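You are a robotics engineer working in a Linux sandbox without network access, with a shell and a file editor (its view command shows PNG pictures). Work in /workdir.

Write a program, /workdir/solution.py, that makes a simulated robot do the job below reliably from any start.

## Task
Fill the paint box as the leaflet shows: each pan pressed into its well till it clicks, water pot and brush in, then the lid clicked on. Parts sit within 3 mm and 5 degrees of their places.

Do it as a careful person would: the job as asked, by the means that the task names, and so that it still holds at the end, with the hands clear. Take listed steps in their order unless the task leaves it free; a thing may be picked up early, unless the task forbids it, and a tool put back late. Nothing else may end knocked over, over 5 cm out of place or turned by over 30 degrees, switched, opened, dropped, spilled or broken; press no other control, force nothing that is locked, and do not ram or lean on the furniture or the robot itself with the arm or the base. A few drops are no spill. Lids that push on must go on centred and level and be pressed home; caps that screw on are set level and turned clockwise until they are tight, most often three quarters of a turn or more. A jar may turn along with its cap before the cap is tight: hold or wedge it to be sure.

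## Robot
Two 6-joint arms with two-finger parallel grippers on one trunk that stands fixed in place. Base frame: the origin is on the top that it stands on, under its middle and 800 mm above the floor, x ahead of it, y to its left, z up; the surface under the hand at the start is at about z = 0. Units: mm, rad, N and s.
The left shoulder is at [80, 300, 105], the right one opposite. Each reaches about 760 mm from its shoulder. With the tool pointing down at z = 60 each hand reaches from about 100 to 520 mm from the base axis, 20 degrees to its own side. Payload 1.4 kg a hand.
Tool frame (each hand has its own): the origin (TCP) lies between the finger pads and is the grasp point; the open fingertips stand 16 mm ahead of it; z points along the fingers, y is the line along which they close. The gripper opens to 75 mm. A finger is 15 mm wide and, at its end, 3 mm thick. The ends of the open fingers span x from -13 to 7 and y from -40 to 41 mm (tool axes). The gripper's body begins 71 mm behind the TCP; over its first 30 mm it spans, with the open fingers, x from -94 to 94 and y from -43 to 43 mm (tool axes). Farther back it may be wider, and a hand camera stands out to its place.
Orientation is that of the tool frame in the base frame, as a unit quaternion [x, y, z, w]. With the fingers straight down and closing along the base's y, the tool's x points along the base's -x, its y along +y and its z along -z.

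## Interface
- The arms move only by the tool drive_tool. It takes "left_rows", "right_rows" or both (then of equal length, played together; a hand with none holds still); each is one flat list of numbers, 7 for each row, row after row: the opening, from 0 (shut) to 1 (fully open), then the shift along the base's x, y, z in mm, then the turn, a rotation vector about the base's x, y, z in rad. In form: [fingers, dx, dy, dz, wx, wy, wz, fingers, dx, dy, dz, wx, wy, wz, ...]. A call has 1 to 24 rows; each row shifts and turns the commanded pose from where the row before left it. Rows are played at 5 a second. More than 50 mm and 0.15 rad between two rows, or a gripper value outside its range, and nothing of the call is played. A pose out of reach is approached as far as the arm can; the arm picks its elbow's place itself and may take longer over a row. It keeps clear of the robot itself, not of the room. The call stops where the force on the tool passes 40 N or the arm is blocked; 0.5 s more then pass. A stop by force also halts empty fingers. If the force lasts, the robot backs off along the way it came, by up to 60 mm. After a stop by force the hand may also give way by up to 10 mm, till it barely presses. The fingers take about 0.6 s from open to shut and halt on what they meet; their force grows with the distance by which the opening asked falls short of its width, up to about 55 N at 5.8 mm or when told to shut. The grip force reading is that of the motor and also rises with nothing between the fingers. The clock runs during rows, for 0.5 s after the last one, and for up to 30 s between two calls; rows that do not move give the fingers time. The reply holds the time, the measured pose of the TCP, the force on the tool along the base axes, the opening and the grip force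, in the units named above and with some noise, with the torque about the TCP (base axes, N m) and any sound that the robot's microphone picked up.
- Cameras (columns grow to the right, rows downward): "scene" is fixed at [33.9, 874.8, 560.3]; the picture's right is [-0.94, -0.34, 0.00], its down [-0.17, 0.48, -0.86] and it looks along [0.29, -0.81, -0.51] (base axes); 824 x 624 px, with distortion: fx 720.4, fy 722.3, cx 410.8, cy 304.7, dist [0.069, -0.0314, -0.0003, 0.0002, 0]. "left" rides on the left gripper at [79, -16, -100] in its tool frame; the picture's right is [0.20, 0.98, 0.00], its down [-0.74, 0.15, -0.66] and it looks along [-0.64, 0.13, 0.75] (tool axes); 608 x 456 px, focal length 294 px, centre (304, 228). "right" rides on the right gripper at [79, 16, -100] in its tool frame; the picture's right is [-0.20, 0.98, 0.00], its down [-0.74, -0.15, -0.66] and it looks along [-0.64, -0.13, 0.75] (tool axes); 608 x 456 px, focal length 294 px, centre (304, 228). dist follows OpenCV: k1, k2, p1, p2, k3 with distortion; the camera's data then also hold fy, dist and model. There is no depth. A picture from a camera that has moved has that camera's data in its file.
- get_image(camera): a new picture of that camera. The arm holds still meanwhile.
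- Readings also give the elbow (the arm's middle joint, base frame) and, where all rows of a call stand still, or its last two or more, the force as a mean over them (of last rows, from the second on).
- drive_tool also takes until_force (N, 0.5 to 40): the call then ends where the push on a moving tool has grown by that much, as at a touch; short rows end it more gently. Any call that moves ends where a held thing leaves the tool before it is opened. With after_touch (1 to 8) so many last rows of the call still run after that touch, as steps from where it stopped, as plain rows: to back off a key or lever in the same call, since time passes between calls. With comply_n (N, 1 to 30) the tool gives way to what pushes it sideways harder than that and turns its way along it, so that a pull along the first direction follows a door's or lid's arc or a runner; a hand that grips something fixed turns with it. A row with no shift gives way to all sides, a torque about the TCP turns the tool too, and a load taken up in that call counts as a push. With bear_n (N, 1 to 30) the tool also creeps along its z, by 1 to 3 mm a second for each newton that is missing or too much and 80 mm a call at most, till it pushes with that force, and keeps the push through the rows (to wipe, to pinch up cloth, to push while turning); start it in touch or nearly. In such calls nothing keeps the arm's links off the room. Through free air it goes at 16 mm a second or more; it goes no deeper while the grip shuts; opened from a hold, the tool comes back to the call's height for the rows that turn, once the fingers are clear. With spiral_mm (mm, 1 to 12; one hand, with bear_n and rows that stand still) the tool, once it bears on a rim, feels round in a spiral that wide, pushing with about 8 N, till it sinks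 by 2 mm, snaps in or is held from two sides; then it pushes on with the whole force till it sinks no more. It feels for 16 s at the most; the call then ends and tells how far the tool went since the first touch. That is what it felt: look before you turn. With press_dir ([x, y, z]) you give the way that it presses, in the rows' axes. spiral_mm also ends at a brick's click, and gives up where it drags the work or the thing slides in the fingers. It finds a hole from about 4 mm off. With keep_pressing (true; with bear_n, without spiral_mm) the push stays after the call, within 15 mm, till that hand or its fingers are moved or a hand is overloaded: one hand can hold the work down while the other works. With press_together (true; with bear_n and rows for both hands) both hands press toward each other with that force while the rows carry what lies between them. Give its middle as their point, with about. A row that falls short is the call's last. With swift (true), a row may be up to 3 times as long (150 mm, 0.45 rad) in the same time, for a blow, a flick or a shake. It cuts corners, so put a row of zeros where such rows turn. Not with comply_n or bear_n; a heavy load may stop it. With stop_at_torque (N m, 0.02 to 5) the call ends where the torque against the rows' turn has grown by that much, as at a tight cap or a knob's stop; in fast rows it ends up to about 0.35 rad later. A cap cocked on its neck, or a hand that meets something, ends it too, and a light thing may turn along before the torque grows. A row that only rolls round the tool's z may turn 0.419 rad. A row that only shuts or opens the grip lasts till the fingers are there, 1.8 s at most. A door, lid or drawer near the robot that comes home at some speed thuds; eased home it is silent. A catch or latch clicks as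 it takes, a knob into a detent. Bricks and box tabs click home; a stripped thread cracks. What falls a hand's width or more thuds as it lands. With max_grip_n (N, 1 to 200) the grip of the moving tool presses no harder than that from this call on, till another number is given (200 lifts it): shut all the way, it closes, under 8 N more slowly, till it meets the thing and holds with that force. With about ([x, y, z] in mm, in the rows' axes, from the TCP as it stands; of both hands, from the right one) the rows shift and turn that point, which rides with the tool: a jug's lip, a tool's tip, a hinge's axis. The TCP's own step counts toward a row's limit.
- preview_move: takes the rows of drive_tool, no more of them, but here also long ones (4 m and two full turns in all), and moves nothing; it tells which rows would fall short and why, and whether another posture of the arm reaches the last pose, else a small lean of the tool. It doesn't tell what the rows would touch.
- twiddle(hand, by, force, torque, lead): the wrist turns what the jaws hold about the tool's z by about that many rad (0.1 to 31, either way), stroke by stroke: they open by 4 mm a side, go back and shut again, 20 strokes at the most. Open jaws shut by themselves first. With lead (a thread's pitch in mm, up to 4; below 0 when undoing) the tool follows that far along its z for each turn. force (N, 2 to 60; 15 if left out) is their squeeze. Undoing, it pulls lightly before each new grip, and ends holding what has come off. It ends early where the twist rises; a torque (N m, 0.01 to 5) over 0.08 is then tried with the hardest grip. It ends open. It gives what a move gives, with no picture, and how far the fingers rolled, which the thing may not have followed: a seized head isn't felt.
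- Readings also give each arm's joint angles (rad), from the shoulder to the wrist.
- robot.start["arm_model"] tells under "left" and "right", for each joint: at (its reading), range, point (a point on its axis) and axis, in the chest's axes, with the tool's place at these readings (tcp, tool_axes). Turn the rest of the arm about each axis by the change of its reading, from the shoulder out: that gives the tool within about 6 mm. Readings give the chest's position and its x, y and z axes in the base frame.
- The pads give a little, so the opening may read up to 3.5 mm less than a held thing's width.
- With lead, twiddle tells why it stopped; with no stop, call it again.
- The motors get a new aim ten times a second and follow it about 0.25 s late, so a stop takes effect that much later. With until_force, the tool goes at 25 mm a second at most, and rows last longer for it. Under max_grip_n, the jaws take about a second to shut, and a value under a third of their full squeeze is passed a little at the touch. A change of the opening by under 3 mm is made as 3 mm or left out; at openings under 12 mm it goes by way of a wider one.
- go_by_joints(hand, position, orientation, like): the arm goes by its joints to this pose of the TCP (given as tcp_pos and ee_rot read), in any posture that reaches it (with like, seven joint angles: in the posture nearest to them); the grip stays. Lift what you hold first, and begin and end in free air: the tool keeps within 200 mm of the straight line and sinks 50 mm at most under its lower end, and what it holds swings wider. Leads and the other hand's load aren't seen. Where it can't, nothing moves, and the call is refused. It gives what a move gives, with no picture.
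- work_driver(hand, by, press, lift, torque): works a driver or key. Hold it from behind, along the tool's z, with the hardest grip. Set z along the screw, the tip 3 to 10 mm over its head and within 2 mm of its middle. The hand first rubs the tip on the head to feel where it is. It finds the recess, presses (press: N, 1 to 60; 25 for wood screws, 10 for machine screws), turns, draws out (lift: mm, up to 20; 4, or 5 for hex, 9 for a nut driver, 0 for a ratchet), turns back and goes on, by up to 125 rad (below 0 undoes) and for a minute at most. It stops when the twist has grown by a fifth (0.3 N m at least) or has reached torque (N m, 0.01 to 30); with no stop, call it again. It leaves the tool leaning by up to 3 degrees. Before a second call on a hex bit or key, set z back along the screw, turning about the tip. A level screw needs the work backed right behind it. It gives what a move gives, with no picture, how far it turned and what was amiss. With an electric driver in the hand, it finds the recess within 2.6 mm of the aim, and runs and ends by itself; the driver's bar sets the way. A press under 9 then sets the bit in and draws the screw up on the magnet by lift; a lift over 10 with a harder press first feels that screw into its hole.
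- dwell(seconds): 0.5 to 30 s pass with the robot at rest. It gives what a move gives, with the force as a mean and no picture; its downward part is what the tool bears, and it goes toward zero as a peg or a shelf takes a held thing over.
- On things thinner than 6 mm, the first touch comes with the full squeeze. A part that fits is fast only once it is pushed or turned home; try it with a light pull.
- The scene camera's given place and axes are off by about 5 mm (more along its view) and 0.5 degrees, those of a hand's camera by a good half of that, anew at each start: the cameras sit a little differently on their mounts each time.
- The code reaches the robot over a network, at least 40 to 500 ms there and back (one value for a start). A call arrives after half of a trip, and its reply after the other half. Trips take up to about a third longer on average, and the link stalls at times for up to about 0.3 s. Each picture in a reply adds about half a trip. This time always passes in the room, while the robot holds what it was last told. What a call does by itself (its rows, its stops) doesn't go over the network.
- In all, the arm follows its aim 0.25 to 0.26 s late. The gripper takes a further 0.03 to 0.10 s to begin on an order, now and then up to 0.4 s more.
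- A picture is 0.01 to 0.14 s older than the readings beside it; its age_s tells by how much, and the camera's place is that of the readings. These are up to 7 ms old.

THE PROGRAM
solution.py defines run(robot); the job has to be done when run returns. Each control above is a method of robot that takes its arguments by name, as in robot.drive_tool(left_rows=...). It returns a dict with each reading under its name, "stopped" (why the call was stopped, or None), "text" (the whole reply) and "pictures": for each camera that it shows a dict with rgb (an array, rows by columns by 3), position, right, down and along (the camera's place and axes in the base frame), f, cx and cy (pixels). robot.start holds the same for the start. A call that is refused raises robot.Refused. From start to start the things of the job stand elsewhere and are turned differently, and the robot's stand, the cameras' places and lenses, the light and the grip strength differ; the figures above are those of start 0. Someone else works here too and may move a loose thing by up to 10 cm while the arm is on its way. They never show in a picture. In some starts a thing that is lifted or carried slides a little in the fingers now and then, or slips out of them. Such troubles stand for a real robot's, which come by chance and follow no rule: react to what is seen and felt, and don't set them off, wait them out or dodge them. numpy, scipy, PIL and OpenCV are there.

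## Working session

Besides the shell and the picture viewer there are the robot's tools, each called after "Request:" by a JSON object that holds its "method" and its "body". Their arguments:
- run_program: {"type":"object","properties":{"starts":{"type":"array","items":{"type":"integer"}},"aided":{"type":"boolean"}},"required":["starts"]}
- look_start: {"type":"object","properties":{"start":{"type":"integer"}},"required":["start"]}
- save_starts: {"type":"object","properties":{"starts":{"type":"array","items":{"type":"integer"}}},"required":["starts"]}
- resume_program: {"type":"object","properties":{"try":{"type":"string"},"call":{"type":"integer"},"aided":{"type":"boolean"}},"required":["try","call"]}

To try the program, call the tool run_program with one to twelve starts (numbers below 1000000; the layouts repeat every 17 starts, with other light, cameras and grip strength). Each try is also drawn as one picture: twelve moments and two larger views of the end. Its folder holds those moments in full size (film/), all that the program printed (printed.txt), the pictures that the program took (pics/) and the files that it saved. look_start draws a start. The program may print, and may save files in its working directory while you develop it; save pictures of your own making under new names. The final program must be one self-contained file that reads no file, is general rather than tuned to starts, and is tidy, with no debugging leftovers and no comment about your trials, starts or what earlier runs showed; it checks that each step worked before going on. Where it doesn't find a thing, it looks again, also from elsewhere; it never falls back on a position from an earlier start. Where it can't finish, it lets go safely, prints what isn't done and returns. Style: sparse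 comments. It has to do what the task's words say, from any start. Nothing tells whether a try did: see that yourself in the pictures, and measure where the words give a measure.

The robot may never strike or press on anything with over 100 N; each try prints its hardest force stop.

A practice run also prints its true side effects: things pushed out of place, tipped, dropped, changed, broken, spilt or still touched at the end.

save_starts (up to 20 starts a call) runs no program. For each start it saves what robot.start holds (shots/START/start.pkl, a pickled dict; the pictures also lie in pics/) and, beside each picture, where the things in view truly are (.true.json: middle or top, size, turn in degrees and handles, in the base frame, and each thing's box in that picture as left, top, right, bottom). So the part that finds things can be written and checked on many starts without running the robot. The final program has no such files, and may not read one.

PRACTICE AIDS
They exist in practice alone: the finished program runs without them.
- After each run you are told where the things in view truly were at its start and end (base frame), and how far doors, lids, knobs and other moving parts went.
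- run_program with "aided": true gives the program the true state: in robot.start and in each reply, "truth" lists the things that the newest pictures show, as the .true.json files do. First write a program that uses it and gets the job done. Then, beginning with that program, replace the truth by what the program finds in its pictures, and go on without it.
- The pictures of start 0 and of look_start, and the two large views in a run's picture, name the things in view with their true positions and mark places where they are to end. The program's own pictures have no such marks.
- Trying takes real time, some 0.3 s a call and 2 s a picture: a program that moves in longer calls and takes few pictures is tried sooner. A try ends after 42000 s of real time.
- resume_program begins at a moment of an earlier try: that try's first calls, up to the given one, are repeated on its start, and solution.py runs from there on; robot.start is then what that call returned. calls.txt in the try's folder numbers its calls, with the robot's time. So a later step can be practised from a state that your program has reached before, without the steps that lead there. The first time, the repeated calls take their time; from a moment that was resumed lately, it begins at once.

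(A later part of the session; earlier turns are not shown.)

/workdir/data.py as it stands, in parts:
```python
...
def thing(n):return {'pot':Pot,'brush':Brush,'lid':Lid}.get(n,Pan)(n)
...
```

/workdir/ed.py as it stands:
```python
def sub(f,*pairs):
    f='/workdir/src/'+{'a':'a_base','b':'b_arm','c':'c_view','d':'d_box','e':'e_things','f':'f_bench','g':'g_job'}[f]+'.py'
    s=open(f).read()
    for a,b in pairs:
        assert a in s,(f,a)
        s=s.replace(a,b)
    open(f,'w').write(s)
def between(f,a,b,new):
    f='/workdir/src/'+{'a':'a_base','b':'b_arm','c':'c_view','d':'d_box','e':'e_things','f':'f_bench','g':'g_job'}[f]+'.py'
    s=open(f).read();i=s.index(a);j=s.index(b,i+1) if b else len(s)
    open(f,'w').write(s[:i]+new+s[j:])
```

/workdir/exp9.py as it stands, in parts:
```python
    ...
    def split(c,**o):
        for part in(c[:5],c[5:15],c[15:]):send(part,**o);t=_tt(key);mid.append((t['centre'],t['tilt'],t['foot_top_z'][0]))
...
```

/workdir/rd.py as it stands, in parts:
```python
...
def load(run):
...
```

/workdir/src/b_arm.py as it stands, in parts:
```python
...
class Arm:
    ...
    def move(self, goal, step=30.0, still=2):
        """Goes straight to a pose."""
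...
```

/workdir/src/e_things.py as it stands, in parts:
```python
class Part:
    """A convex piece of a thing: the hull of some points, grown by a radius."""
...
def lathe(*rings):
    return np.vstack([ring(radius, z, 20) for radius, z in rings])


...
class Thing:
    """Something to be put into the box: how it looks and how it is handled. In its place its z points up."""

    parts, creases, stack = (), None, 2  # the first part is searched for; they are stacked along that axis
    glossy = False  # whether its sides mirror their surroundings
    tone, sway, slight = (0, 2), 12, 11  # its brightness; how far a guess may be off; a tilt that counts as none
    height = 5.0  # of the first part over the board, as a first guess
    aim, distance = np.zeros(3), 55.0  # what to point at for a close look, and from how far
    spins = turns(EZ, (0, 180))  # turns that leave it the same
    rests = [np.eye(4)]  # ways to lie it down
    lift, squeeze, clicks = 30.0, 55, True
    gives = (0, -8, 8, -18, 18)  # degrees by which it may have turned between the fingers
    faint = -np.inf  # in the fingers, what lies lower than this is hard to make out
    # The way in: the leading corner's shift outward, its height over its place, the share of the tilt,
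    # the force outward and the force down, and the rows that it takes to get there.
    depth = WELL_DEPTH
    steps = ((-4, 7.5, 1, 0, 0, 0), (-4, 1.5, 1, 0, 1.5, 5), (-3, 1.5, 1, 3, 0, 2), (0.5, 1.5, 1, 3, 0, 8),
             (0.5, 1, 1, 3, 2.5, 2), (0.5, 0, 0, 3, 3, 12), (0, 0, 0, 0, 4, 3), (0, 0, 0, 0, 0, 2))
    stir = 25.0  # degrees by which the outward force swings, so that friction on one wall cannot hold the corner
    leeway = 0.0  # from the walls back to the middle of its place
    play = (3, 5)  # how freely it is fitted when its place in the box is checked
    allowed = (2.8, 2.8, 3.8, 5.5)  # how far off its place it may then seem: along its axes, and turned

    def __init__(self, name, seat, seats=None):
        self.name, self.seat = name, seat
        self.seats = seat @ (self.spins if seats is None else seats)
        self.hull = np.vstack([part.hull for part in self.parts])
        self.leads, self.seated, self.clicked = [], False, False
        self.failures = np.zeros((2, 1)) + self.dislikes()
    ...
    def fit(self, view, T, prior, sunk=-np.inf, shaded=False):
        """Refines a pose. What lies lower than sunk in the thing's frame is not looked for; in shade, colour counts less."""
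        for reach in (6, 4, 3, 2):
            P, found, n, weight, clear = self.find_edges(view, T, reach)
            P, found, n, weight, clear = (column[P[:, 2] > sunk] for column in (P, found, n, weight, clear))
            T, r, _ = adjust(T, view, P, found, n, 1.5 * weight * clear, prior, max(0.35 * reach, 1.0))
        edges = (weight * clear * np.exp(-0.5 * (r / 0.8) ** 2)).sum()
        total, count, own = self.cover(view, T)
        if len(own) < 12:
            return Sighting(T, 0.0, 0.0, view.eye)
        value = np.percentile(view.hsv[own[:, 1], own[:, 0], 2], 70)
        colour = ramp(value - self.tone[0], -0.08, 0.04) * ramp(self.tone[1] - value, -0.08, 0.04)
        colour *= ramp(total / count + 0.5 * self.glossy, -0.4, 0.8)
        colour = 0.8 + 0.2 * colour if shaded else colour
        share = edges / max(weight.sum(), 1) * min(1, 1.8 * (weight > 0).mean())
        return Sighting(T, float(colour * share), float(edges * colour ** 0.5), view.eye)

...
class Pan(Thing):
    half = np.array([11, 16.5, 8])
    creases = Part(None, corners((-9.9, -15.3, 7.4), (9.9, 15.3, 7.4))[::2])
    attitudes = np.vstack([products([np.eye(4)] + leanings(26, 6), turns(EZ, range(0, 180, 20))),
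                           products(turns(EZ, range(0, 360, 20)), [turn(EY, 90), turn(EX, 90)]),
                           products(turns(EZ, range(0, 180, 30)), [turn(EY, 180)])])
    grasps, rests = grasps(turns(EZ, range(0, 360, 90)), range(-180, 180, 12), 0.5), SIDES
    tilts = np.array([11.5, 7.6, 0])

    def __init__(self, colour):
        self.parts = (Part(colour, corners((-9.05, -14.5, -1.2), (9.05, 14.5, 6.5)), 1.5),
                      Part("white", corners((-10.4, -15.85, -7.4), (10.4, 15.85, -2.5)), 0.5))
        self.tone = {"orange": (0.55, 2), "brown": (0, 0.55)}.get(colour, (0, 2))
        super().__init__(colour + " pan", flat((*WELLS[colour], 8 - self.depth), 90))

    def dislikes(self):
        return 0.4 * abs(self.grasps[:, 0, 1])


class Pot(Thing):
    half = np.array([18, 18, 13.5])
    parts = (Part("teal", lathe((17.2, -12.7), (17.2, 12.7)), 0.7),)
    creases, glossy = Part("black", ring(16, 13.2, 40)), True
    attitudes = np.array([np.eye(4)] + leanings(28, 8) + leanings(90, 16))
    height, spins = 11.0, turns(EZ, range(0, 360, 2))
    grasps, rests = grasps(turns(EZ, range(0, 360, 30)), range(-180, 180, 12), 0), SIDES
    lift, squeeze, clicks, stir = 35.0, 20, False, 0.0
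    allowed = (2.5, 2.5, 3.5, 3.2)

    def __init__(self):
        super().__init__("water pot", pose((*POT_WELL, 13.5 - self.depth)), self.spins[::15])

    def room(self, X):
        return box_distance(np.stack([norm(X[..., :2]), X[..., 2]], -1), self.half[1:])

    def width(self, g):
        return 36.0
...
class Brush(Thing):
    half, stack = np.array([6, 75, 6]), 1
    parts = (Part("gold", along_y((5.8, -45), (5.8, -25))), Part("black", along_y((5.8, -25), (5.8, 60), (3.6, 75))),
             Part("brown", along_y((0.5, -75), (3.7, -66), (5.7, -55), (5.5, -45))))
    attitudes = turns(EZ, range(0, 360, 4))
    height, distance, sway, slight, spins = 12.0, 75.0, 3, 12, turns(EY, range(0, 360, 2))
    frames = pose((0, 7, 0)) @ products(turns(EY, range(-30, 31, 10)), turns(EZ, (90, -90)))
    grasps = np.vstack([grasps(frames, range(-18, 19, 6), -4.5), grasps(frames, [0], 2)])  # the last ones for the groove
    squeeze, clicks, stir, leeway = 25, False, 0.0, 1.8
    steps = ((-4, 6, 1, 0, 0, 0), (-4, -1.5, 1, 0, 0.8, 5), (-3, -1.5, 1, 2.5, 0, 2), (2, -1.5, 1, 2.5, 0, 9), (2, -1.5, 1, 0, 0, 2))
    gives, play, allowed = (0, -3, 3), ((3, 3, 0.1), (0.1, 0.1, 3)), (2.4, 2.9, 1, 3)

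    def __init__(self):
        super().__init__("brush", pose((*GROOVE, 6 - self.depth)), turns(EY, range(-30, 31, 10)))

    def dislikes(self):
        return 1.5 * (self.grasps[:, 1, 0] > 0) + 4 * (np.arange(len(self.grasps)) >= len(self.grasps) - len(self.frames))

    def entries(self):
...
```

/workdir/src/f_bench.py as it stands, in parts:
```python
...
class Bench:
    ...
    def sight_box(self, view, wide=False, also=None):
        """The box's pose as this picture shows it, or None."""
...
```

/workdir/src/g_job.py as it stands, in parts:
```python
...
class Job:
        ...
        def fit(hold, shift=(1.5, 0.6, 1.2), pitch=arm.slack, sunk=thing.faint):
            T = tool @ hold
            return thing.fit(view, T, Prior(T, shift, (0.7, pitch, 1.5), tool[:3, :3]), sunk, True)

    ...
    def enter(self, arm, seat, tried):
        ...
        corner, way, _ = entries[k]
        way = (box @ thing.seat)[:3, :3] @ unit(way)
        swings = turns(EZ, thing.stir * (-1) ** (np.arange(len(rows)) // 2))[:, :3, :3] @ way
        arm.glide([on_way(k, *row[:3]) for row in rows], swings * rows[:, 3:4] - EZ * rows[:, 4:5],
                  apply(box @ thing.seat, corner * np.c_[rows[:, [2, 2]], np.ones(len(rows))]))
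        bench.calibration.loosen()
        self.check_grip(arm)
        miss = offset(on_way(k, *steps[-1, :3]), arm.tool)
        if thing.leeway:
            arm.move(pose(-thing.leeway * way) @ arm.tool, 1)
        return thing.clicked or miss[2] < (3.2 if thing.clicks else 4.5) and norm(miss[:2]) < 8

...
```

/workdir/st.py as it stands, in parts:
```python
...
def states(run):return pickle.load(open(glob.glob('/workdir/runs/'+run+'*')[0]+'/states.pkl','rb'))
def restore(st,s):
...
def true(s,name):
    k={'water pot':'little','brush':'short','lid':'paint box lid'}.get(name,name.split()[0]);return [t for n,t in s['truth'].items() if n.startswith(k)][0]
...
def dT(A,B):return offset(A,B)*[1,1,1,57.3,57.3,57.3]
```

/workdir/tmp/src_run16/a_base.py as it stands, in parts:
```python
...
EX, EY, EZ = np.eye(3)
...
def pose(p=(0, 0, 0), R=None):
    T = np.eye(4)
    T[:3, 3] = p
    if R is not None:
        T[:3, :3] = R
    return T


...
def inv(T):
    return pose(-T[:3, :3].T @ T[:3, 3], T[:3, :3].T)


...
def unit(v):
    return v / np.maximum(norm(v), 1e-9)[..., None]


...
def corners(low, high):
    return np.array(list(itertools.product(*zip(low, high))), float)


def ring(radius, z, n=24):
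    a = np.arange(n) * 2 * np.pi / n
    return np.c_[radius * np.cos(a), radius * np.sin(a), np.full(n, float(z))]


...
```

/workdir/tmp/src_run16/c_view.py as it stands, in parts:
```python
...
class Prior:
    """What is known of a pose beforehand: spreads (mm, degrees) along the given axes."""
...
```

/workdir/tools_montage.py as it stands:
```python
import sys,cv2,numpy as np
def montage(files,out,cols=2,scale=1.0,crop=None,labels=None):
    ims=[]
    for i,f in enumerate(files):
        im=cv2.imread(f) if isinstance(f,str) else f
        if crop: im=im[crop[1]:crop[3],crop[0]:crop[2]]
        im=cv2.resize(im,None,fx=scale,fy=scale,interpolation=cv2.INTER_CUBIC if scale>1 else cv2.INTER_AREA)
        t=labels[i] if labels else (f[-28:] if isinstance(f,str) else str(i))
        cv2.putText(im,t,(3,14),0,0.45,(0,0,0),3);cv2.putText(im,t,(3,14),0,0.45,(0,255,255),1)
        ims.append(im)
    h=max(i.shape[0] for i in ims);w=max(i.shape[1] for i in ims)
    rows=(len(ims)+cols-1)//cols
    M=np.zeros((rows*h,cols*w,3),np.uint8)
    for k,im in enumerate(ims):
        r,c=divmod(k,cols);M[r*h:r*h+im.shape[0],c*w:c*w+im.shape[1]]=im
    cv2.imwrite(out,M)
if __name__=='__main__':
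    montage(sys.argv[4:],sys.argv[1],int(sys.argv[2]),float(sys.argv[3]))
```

View /workdir/tmp/a.png

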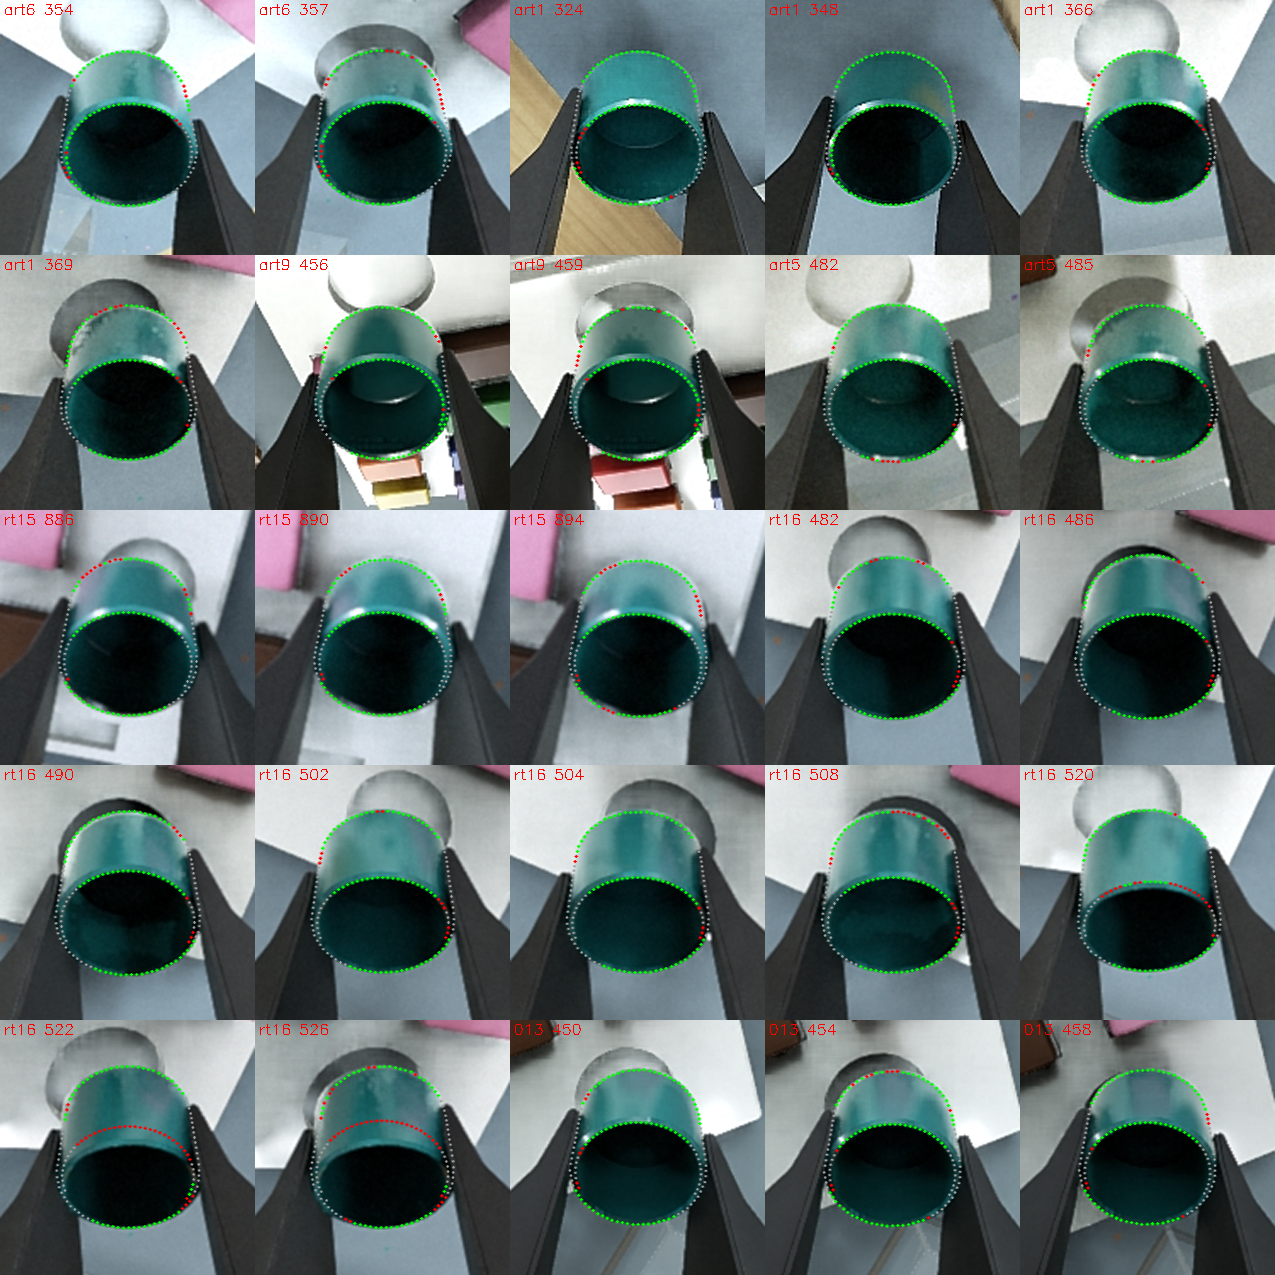

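```bash
cd /workdir; python - <<'EOF'
from ed import *
sub('e',('''lathe((17.2, -12.7), (17.2, 12.7)), 0.7),)
    creases, glossy = Part("black", ring(16, 13.2, 40)), True''','''lathe((16.2, -12.7), (17.2, -11.7), (17.2, 12.4)), 0.7),)
    creases, glossy, sheen = Part("black", ring(16.4, 13.2, 40)), True, 0.5'''),
('''    glossy = False  # whether its sides mirror their surroundings
''','''    glossy, sheen = False, 0.0  # whether its sides mirror their surroundings; how much of its colour gleams hide
'''),('0.5 * self.glossy','self.sheen'),
('''    lift, squeeze, clicks, stir = 35.0, 20, False, 0.0
''','''    lift, squeeze, clicks, stir = 35.0, 20, False, 0.0
    steps = np.array(Thing.steps) - np.outer((0, 2, 2, 2, 2, 1, 0, 0), np.eye(6)[1])  # its foot is rounded
'''),
('''    squeeze, clicks, stir, leeway = 25, False, 0.0, 1.8
    steps = ((-4, 6, 1, 0, 0, 0), (-4, -1.5, 1, 0, 0.8, 5), (-3, -1.5, 1, 2.5, 0, 2), (2, -1.5, 1, 2.5, 0, 9), (2, -1.5, 1, 0, 0, 2))
''','''    squeeze, clicks, stir, sheen = 25, False, 0.0, 0.45
    steps = ((-4, 6, 1, 0, 0, 0), (-4, -0.5, 1, 0, 0.6, 5), (-3, -0.5, 1, 3, 0, 2), (4, -0.5, 1, 3, 0, 10), (3, -0.5, 1, 0, 0, 2))
'''),
('''    leeway = 0.0  # from the walls back to the middle of its place
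''',''))
sub('g',('''        if thing.leeway:
            arm.move(pose(-thing.leeway * way) @ arm.tool, 1)
''',''))
EOF
cat > t44.py <<'EOF'
from st import *
hand=[];seat=[]
for run in ('017_start6','017_start1','017_start9','017_start5','014_start0','014_start16'):
  st,S=states(run);prev=None;k=0
  for n,s in S.items():
    if s['load'] and s['load'].endswith('pan'):
        if prev!=s['load']:nom=s['hold'];ok=true(last,s['load'])['tilt']==0;k=0
        k+=1
        if ok and k==2 and 'insert' in s['who']:hand.append((run,n,st,s,nom))
    if 'finish' in s['who']:
        j,b,a,v=restore(st,s);th=[t for t in b.things if not t.seated][0]
        if th.name.endswith('pan') and true(s,th.name)['centre'][2]==30:
            box=b.sight_box(v,also=th)
            if box is not None:seat.append((v,th.name.split()[0],box@th.seat))
    prev=s['load'];last=s
  del S
H=[]
for run,n,st,s,nom in hand:
    j,b,a,v=restore(st,s);H.append((v,a.load.name.split()[0],a.tool,nom,a.gap))
for v in [h[0] for h in H]+[s[0] for s in seat]:v.picture=v.arm=None
print(len(H),len(seat))
def model(c,hx=9.05,hy=14.5,top=6.5,r=1.5,ins=.65,cz=7.4,bx=10.4,by=15.85,bz=-7.4):
    th=Pan(c);d=1.5-r
    th.parts=(Part(c,corners((-hx-d,-hy-d,-1.2),(hx+d,hy+d,top+d)),r),Part('white',corners((-bx,-by,bz),(bx,by,-2.5)),.5))
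    th.creases=Part(None,corners((-hx-1.5+ins,-hy-1.5+ins,cz),(hx+1.5-ins,hy+1.5-ins,cz))[::2]);return th
def ev(**k):
    R=[];Q=[]
    for v,c,tool,nom,gap in H:
        th=model(c,**k);T0=tool@nom;f=th.fit(v,T0,Prior(T0,(1.5,.6,1.2),(.7,3,1.5),tool[:3,:3]),shaded=True);R.append([*dT(nom,inv(tool)@f.T)[[0,2,4]],f.mark*100,gap])
    for v,c,T in seat:
        th=model(c,**k);f=th.fit(v,T,Prior(T,3,5,T[:3,:3]),-1.5,True);d=dT(T,f.T);w=unit((v.eye-T[:3,3])*[1,1,0]);Q.append([d[:3]@w,d[2],d[3:]@np.cross(EZ,w),f.mark*100])
    R=np.array(R);w=R[:,4]>27
    print(k,'broad',R[w,:4].mean(0),R[w,:3].std(0),'narrow',R[~w,:4].mean(0),'seat',np.mean(Q,0),np.std(Q,0)[:3],flush=True)
if __name__=='__main__':
  for k in ({},dict(ins=.2,cz=7),dict(ins=1.1,cz=7.8),dict(ins=1.5,cz=8),dict(r=1),dict(r=2),dict(hx=9.25,hy=14.7),dict(hx=9.45,hy=14.9),dict(top=7,cz=7.9),dict(top=6,cz=6.9),dict(bz=-7),dict(bx=10.2,by=15.65)):ev(**k)
EOF
python t44.py
```

```text
47 48
{} broad [ 0.5  0.4  0.6 89.3] [1.  0.7 3.2] narrow [ 0.7  0.3  0.3 66.4] seat [ 1.3  2.2  2.2 92.9] [1.  1.6 1.1]
{'ins': 0.2, 'cz': 7} broad [ 0.5  0.3  1.4 89.5] [1.  0.8 2.9] narrow [ 0.5  0.5 -0.1 79. ] seat [ 0.9  1.7 -0.3 94.5] [1.1 1.7 1.1]
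{'ins': 1.1, 'cz': 7.8} broad [ 0.3  0.6 -0.5 90. ] [0.9 0.8 2.7] narrow [ 1.  -0.1  1.7 68.1] seat [ 1.5  2.6  4.  90.5] [1.1 1.8 2.5]
{'ins': 1.5, 'cz': 8} broad [ 0.2  0.8 -1.6 86.5] [1.  0.9 1.9] narrow [ 0.9 -0.1  1.5 66.9] seat [ 1.7  2.9  5.4 84.6] [1.1 1.8 2.8]
{'r': 1} broad [ 0.3  0.9  1.1 87.6] [1.  0.7 3.4] narrow [ 0.5  0.7  0.8 65.6] seat [ 1.1  1.5  1.9 90.6] [1.1 1.7 1.2]
{'r': 2} broad [ 0.7 -0.1  0.5 89.6] [1.  0.7 3.1] narrow [ 0.7  0.  -0.2 66.5] seat [ 1.6  3.   2.6 93.5] [0.9 1.4 1.1]
{'hx': 9.25, 'hy': 14.7} broad [ 0.   1.1  1.5 87.8] [1.  0.8 3.3] narrow [ 0.5  0.6  1.6 67. ] seat [ 0.4  0.5  1.6 92.9] [1.  1.6 1.2]
{'hx': 9.45, 'hy': 14.9} broad [-0.3  1.6  2.5 85.1] [0.9 0.8 3.3] narrow [ 0.5  0.5  3.5 69.4] seat [-0.5 -1.2  1.2 92.4] [1.  1.6 1.5]
{'top': 7, 'cz': 7.9} broad [-0.1  1.5  0.8 88.7] [0.9 0.8 3.1] narrow [ 0.8  0.4  2.8 66.5] seat [ 1.3  1.7  2.  92.4] [0.9 1.5 1.6]
{'top': 6, 'cz': 6.9} broad [ 1.  -0.6  0.  88.6] [1.1 0.9 2.9] narrow [ 0.8 -0.1 -0.8 69.9] seat [ 1.4  2.8  2.2 92.8] [1.  1.5 1.1]
{'bz': -7} broad [ 0.8  0.1  1.4 89.4] [1.1 0.7 3.2] narrow [ 0.9  0.   0.7 66.1] seat [ 1.3  2.2  2.2 92.9] [1.  1.6 1.1]
{'bx': 10.2, 'by': 15.65} broad [ 0.7  0.1  1.3 89.1] [1.1 0.7 3.2] narrow [ 0.9  0.1  0.7 66. ] seat [ 1.3  2.2  2.2 92.9] [1.  1.6 1.1]
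```

```bash
cd /workdir; cat > t45.py <<'EOF'
exec(open('t44.py').read().split("if __name__")[0])
for k in (dict(ins=.2,cz=7,hx=9.15,hy=14.6),dict(ins=.3,cz=7.1,hx=9.2,hy=14.65),dict(ins=.3,cz=7.1,hx=9.25,hy=14.7,r=2,bz=-7.5),dict(ins=.3,cz=7.1,hx=9.25,hy=14.5,r=1.7),dict(ins=.3,cz=7.1,hx=9.05,hy=14.8,r=1.7),dict(ins=.1,cz=6.8,hx=9.15,hy=14.6),dict(ins=.3,cz=7.2,hx=9.15,hy=14.6,bx=10.5,by=16,bz=-7.5)):ev(**k)
for v,c,tool,nom,gap in H:
    o=[]
    for k in ({},dict(ins=.3,cz=7.1,hx=9.2,hy=14.65)):
        th=model(c,**k);T0=tool@nom;f=th.fit(v,T0,Prior(T0,(1.5,.6,1.2),(.7,3,1.5),tool[:3,:3]),shaded=True);o.append(f'{dT(nom,inv(tool)@f.T)[[0,2,4]]} {f.mark:.2f}')
    print(c,gap,*o,sep='  ')
EOF
python t45.py | head -35
```

```text
47 48
{'ins': 0.2, 'cz': 7, 'hx': 9.15, 'hy': 14.6} broad [ 0.3  0.6  1.8 89.3] [1.  0.8 3. ] narrow [ 0.4  0.7  0.4 78.4] seat [ 0.5  0.8 -0.6 94.4] [1.1 1.7 1.2]
{'ins': 0.3, 'cz': 7.1, 'hx': 9.2, 'hy': 14.65} broad [ 0.2  0.8  2.  89. ] [1.  0.9 3.1] narrow [ 0.4  0.7  1.  76.5] seat [ 0.4  0.6 -0.2 94.1] [1.1 1.7 1.2]
{'ins': 0.3, 'cz': 7.1, 'hx': 9.25, 'hy': 14.7, 'r': 2, 'bz': -7.5} broad [ 0.3  0.5  1.9 89.1] [1.1 0.9 3.2] narrow [ 0.5  0.4  0.8 75.9] seat [ 0.4  0.9 -0.  94.8] [1.  1.6 1. ]
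{'ins': 0.3, 'cz': 7.1, 'hx': 9.25, 'hy': 14.5, 'r': 1.7} broad [ 0.2  0.7  2.2 89. ] [1.1 0.9 3.1] narrow [ 0.5  0.4 -0.  77.3] seat [ 0.8  1.4 -0.3 93.6] [1.3 2.  1.8]
{'ins': 0.3, 'cz': 7.1, 'hx': 9.05, 'hy': 14.8, 'r': 1.7} broad [ 0.6  0.1  1.  89.6] [1.  0.8 3. ] narrow [ 0.6  0.4  2.1 74. ] seat [ 0.3  0.7  0.6 94.4] [0.8 1.3 1.4]
{'ins': 0.1, 'cz': 6.8, 'hx': 9.15, 'hy': 14.6} broad [ 0.4  0.6  2.3 88.7] [1.  0.8 2.8] narrow [ 0.5  0.7  0.6 80.7] seat [ 0.4  0.7 -1.3 94.2] [1.2 1.8 1.3]
{'ins': 0.3, 'cz': 7.2, 'hx': 9.15, 'hy': 14.6, 'bx': 10.5, 'by': 16, 'bz': -7.5} broad [ 0.1  0.9  1.1 89. ] [1.  0.8 3.1] narrow [ 0.2  0.9  0.3 77.4] seat [ 0.6  1.   0.2 94.1] [1.1 1.7 1.1]
yellow  21.0  [1.6 0.  2.8] 0.69  [ 1.7 -0.1  4.5] 0.70
orange  32.1  [1.8 1.1 1.9] 0.97  [1.9 1.1 4.5] 0.95
red  32.1  [1.2 0.7 1.8] 0.96  [1.2 0.7 4.4] 0.97
pink  32.1  [ 1.5 -0.   2.1] 0.91  [1.4 0.3 3.6] 0.86
purple  32.1  [ 1.  -0.3  1.5] 0.97  [ 1.  -0.2  4.1] 0.96
blue  21.0  [ 0.3  0.7 -0.2] 0.78  [0.3 0.6 1.5] 0.89
green  32.1  [1.3 0.5 1.8] 0.97  [1.3 0.6 4.3] 0.96
brown  32.1  [1.1 0.  1. ] 0.96  [1.1 0.1 3.8] 0.95
yellow  31.9  [1.3 1.  3.8] 0.92  [1.2 1.2 5.7] 0.88
orange  31.9  [-1.4  1.5 -2.8] 0.92  [-1.6  1.9  0. ] 0.93
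red  31.9  [ 0.   0.3 -2.9] 0.91  [-0.2  0.6 -0.3] 0.95
pink  31.9  [-2.1  1.4 -0.6] 0.85  [-2.1  1.4  2.2] 0.85
purple  31.9  [-0.1 -0.3 -2.6] 0.89  [-0.3 -0.   0.1] 0.92
blue  31.9  [ 0.3  0.8 -2.5] 0.91  [0.1 1.1 0.2] 0.94
green  31.9  [-0.2  0.3 -3.2] 0.93  [-0.5  0.8 -0.5] 0.95
brown  21.0  [ 0.7 -0.1  1.8] 0.64  [0.3 0.5 1.9] 0.74
yellow  31.9  [-0.7 -0.3  5.5] 0.92  [-1.   0.1  6.4] 0.90
orange  31.9  [0.2 0.9 4. ] 0.83  [-1.2  2.8 -0.9] 0.79
red  32.1  [0.1 0.4 3.9] 0.80  [-1.5  2.5 -0.7] 0.76
pink  31.9  [-0.1  1.9 -3.4] 0.85  [-0.4  2.4 -0.6] 0.88
purple  31.9  [0.9 0.2 2.4] 0.92  [0.9 0.2 5.1] 0.94
blue  31.9  [-0.7  0.9 -3.3] 0.90  [-1.   1.4 -0.5] 0.91
green  31.9  [ 0.8 -0.1  2.6] 0.83  [-0.2  1.3 -1.5] 0.88
brown  32.1  [-1.1 -0.  -2.1] 0.83  [-1.4  0.4  0.6] 0.88
yellow  21.3  [1.3 0.4 1.4] 0.66  [1.3 0.5 3. ] 0.77
orange  31.9  [ 1.7 -0.1  2.4] 0.93  [1.4 0.4 3. ] 0.89
red  31.9  [ 2.6 -1.5  3.6] 0.91  [ 2.2 -0.9  3.6] 0.81
```

```bash
cd /workdir; python - <<'EOF'
from ed import *
sub('e',('corners((-9.9, -15.3, 7.4), (9.9, 15.3, 7.4))','corners((-10.35, -15.9, 7.15), (10.35, 15.9, 7.15))'),
('corners((-9.05, -14.5, -1.2), (9.05, 14.5, 6.5)), 1.5)','corners((-8.95, -14.5, -1.2), (8.95, 14.5, 6.3)), 1.7)'))
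EOF
awk '/FINISH brown pan True/{f=1} /FINISH water pot True/{f=0} f' runs/017_start1/trace.txt | grep -v -e "   box \["  | cut -c1-200 | head -24; awk '/FINISH pink pan True/{f=1} /FINISH purple pan True/{f=0} f' runs/017_start9/trace.txt | grep -v -e "   box \["  | cut -c1-230 | head -24;  awk '/FINISH yellow pan True/{f=1} /FINISH orange pan True/{f=0} f' runs/017_start9/trace.txt | grep -v -e "   box \["  | cut -c1-230 | head -44
```

```text
[312 621s] FINISH brown pan True clicked True cpu 58
[314 626s]   notice [('[251.4 217.7  22.8] h-3 l0', 0.83, 72)]
[314 626s] FOUND water pot [251.4 217.7  22.8] h-3 l0 0.83 true [240.0, 220.0, 23.0] h118.0 l0
[314 626s] plan left g 105 w 36 pitch 0 picklean 0 put [243.  116.1  22.3] h135 l0 5.2s
[316 636s]   notice [('[250.5 216.7  23.3] h-2 l0', 0.85, 80)]
[320 644s]  picked gap 34.7 hold-nominal [-0.5  0.  -1.   0.   0.   0. ]
[320 644s]  > put_down
[324 658s]   hold [ 0.6  0.6 -0.3 -0.1 -0.8  0.2] 0.76 [242.  116.5  41.1] h135 l1 true [234.0, 123.0, 40.0] h-104.0 l1
[325 660s]   at [-57.9 246.8 -12.    0.5   0.3   0.5] true [233.0, 122.0, 23.0] h-104.0 l1
[328 664s]  let go true [233.0, 122.0, 23.0] h-104.0 l0
[330 669s]   notice [('[241.9 118.8  23.3] h-7 l0', 0.83, 77)]
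[330 669s] FOUND water pot [241.9 118.8  23.3] h-7 l0 0.83 true [233.0, 122.0, 23.0] h-104.0 l0
[330 669s] plan right g 345 w 36 pitch 0 picklean 0 seat 5.9s
[334 686s]   notice [('[315.1 156.1  19.7] h3 l0', 0.73, 53)]
[334 686s] plan left g 285 w 36 pitch 0 picklean 0 put [253.  115.8  22.3] h135 l0 5.0s
[339 704s]   notice [('[315.9 156.8  22.7] h-3 l0', 0.84, 81)]
[345 715s]  picked gap 34.7 hold-nominal [ 1.6  0.  -0.   0.   0.   0. ]
[345 715s]  > put_down
[348 722s]   hold [ 0.9  1.  -0.6 -0.6 -0.5  0. ] 0.71 [251.1 113.2  44.5] h135 l1 true [243.0, 118.0, 44.0] h37.0 l1
[349 724s]   at [-48.7 244.6 -12.1   0.2   0.2   0.3] true [244.0, 118.0, 23.0] h37.0 l1
[352 729s]  let go true [244.0, 118.0, 23.0] h37.0 l0
[354 733s]   notice [('[251.5 113.6  22.8] h-3 l0', 0.84, 75)]
[354 733s] FOUND water pot [251.5 113.6  22.8] h-3 l0 0.84 true [244.0, 118.0, 23.0] h37.0 l0
[354 733s] plan right g 165 w 36 pitch 0 picklean 0 seat 6.1s
[249 554s] FINISH pink pan True clicked True cpu 87
[251 558s]   notice [('[149.   91.1  15.6] h80 l22', 0.96, 77)]
[251 558s] FOUND purple pan [149.   91.1  15.6] h80 l22 0.96 true [146.0, 88.0, 14.0] h76.0 l22
[251 558s] plan right g 106 w 22 pitch 12 picklean 12 put [ 402.5 -142.4   16.8] h-135 l0 1.4s
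[254 570s]   notice [('[156.2  95.8  15.2] h76 l30', 0.74, 48)]
[254 570s] plan left g 106 w 22 pitch 12 picklean 18 put [343.8 105.7  16.8] h0 l0 1.1s
[257 582s]   notice [('[149.8  90.   20.7] h-96 l94', 0.67, 51)]
[257 582s] plan right g 110 w 22 pitch 60 picklean 35 put [ 402.5 -142.4   23.9] h-135 l30 0.3s
[260 593s]   notice [('[146.7  99.1  27.3] h76 l0', 0.38, 25)]
[260 593s]  > recover
[265 606s]   notice [('[150.5  91.7  14.9] h79 l22', 0.96, 70)]
[265 606s] FOUND purple pan [150.5  91.7  14.9] h79 l22 0.96 true [146.0, 88.0, 14.0] h76.0 l22
[265 606s] plan right g 105 w 22 pitch 0 picklean 22 put [ 402.5 -142.4   16.8] h180 l0 1.6s
[268 619s]   notice [('[152.3  96.7  23.1] h76 l0', 0.58, 37)]
[268 619s] plan right g 15 w 32 pitch 0 picklean 0 seat 0.0s
[270 624s]   notice [('[154.6  95.1  19.7] h79 l23', 0.88, 76)]
[270 624s] plan left g 107 w 22 pitch 24 picklean 8 put [320.9 124.3  16.8] h0 l0 1.5s
[273 637s]   notice [('[148.8  92.3  15.6] h78 l25', 0.83, 65)]
[278 646s]  picked gap 21.1 hold-nominal [ 0.4  0.  -0.2  0.   0.   0. ]
[278 646s]  > put_down
[280 651s]   hold [-1.1  0.7 -0.3 -0.  -2.4  0.7] 0.62 [320.3 121.9  35.3] h-1 l3 true [316.0, 108.0, 34.0] h-3.0 l3
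[281 654s]   at [ 94.8  85.1 -10.9  -0.3   0.5  87.2] true [317.0, 111.0, 18.0] h-2.0 l5
[284 658s]  let go true [317.0, 110.0, 17.0] h0.0 l0
[286 662s]   notice [('[321.8 123.8  15.2] h3 l0', 0.81, 70)]
[87 190s] FINISH yellow pan True clicked True cpu 34
[91 202s]   notice [('[ 252.5 -376.    14.5] h92 l90', 0.29, 19), ('[ 307.5 -234.7   20.2] h76 l12', 0.28, 19)]
[93 208s]   notice [('[ 299.  -221.9   13.1] h162 l0', 0.25, 15)]
[95 215s]   notice [('[ 296.  -249.4   16.4] h-5 l30', 0.34, 22)]
[97 221s]   notice [('[ 305.6 -219.5   29.1] h150 l37', 0.35, 30)]
[99 226s]   notice []
[112 257s] survey left
[126 293s] survey right
[129 305s]   notice [('[128.5 259.8  12.9] h72 l90', 0.87, 54)]
[129 305s] FOUND orange pan [128.5 259.8  12.9] h72 l90 0.87 true [134.0, 253.0, 11.0] h-14.0 l90
[129 305s] plan left g 86 w 32 pitch 132 picklean 42 put [191.3 185.4  21. ] h-135 l106 5.7s
[131 315s]   notice [('[126.9 260.3   9.4] h157 l83', 0.95, 50)]
[134 321s]   !! pick the left hand was stopped: out of reach
[134 321s]  > recover
[138 327s]   notice [('[128.7 259.9  11. ] h100 l89', 0.8, 51)]
[138 327s] FOUND orange pan [128.7 259.9  11. ] h100 l89 0.8 true [134.0, 253.0, 11.0] h-14.0 l90
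[138 327s] plan left g 86 w 32 pitch 132 picklean 43 put [182.  165.1  21. ] h-135 l106 5.9s
[140 336s]   notice [('[126.5 260.6   7.8] h-156 l82', 0.93, 48)]
[146 347s]  picked gap 31.9 hold-nominal [-2.2 -0.  10.1  0.   0.   0. ]
[146 347s]  > put_down
[149 353s]   hold [ 2.6 -0.   0.1  0.1  0.6 -0.2] 0.92 [182.1 167.7  40.4] h-136 l106 true [182.0, 163.0, 38.0] h39.0 l105
[150 356s]   at [ -95.2  166.3   -6.6 -100.3   39.2  -32.8] true [181.0, 163.0, 22.0] h38.0 l105
[153 360s]  let go true [180.0, 162.0, 20.0] h-161.0 l90
[155 365s]   notice [('[182.  168.6  21.6] h160 l91', 0.96, 53), ('[171.6 179.4  19.8] h-50 l90', 0.24, 19), ('[187.5 163.3  15.5] h133 l90', 0.79, 34)]
[155 365s] FOUND orange pan [182.  168.6  21.6] h160 l91 0.96 true [180.0, 162.0, 20.0] h-161.0 l90
[155 365s] plan left g 80 w 32 pitch 60 picklean 31 put [181.3 185.1  21.2] h45 l30 0.3s
[157 372s]   notice [('[180.6 169.8  19.9] h-153 l94', 0.88, 73)]
[163 383s]  picked gap 31.9 hold-nominal [0.4 0.  0.4 0.  0.  0. ]
[163 383s]  > put_down
[165 387s]   hold [-0.9 -0.  -0.5 -0.   3.1  0. ] 0.89 [179.8 186.1  39.7] h45 l27 true [180.0, 181.0, 35.0] h-137.0 l27
[166 389s]   at [-95.  186.9  -4.8 -28.2  11.2 -46.8] true [181.0, 183.0, 21.0] h-137.0 l29
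[169 394s]  let go true [180.0, 181.0, 17.0] h-136.0 l0
[171 399s]   notice [('[180.5 188.2  19.7] h46 l0', 0.76, 59)]
[171 399s] FOUND orange pan [180.5 188.2  19.7] h46 l0 0.76 true [180.0, 181.0, 17.0] h-136.0 l0
[171 399s] plan left g 15 w 32 pitch 0 picklean 0 seat 0.1s
[173 405s]   notice [('[180.1 186.2  19.4] h47 l0', 0.87, 72)]
[177 413s]  picked gap 31.9 hold-nominal [-0.5  0.  -0.7  0.   0.   0. ]
[177 413s]  > insert
[180 422s]   hold [-0.9  0.2  2.2  0.1  0.3 -0.1] 0.65 [274.8  -2.2  63.2] h-86 l14 true [267.0, -10.0, 64.0] h91.0 l14
[183 425s]   hold [ 0.2  0.1 -0.2 -0.  -0.2  0.3] 0.71 [273.2  -0.6  44.2] h-87 l14 true [266.0, -8.0, 44.0] h91.0 l14
[186 436s]   entered True [1] [-1.4  0.2  1.4  0.2 -0.1 -0.2] true [268.0, -8.0, 31.0] h90.0 l0
[189 440s]    * ['heard: snap'] None [[-1.9, 3.6, 18.5], [0.9, -0.2, -0.2]]
[190 442s]   press True 3 true [268.0, -8.0, 30.0] h90.0 l0
[190 442s]   at [-1.1 -0.6  0.4  0.2 -0.1 -0.1] true [268.0, -8.0, 30.0] h90.0 l0
```

```bash
cd /workdir && ./mk.sh && wc -l src/*.py solution.py && cat mk.sh
```

```text
   130 src/a_base.py
   261 src/b_arm.py
   133 src/c_view.py
   196 src/d_box.py
   375 src/e_things.py
   258 src/f_bench.py
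   351 src/g_job.py
  1771 solution.py
  3475 total
#!/bin/bash
cd /workdir
if [ "$1" = final ]; then cat src/*.py > solution.py; else cat src/*.py devhooks.py $1 > solution.py; fi
python -m py_compile solution.py
```

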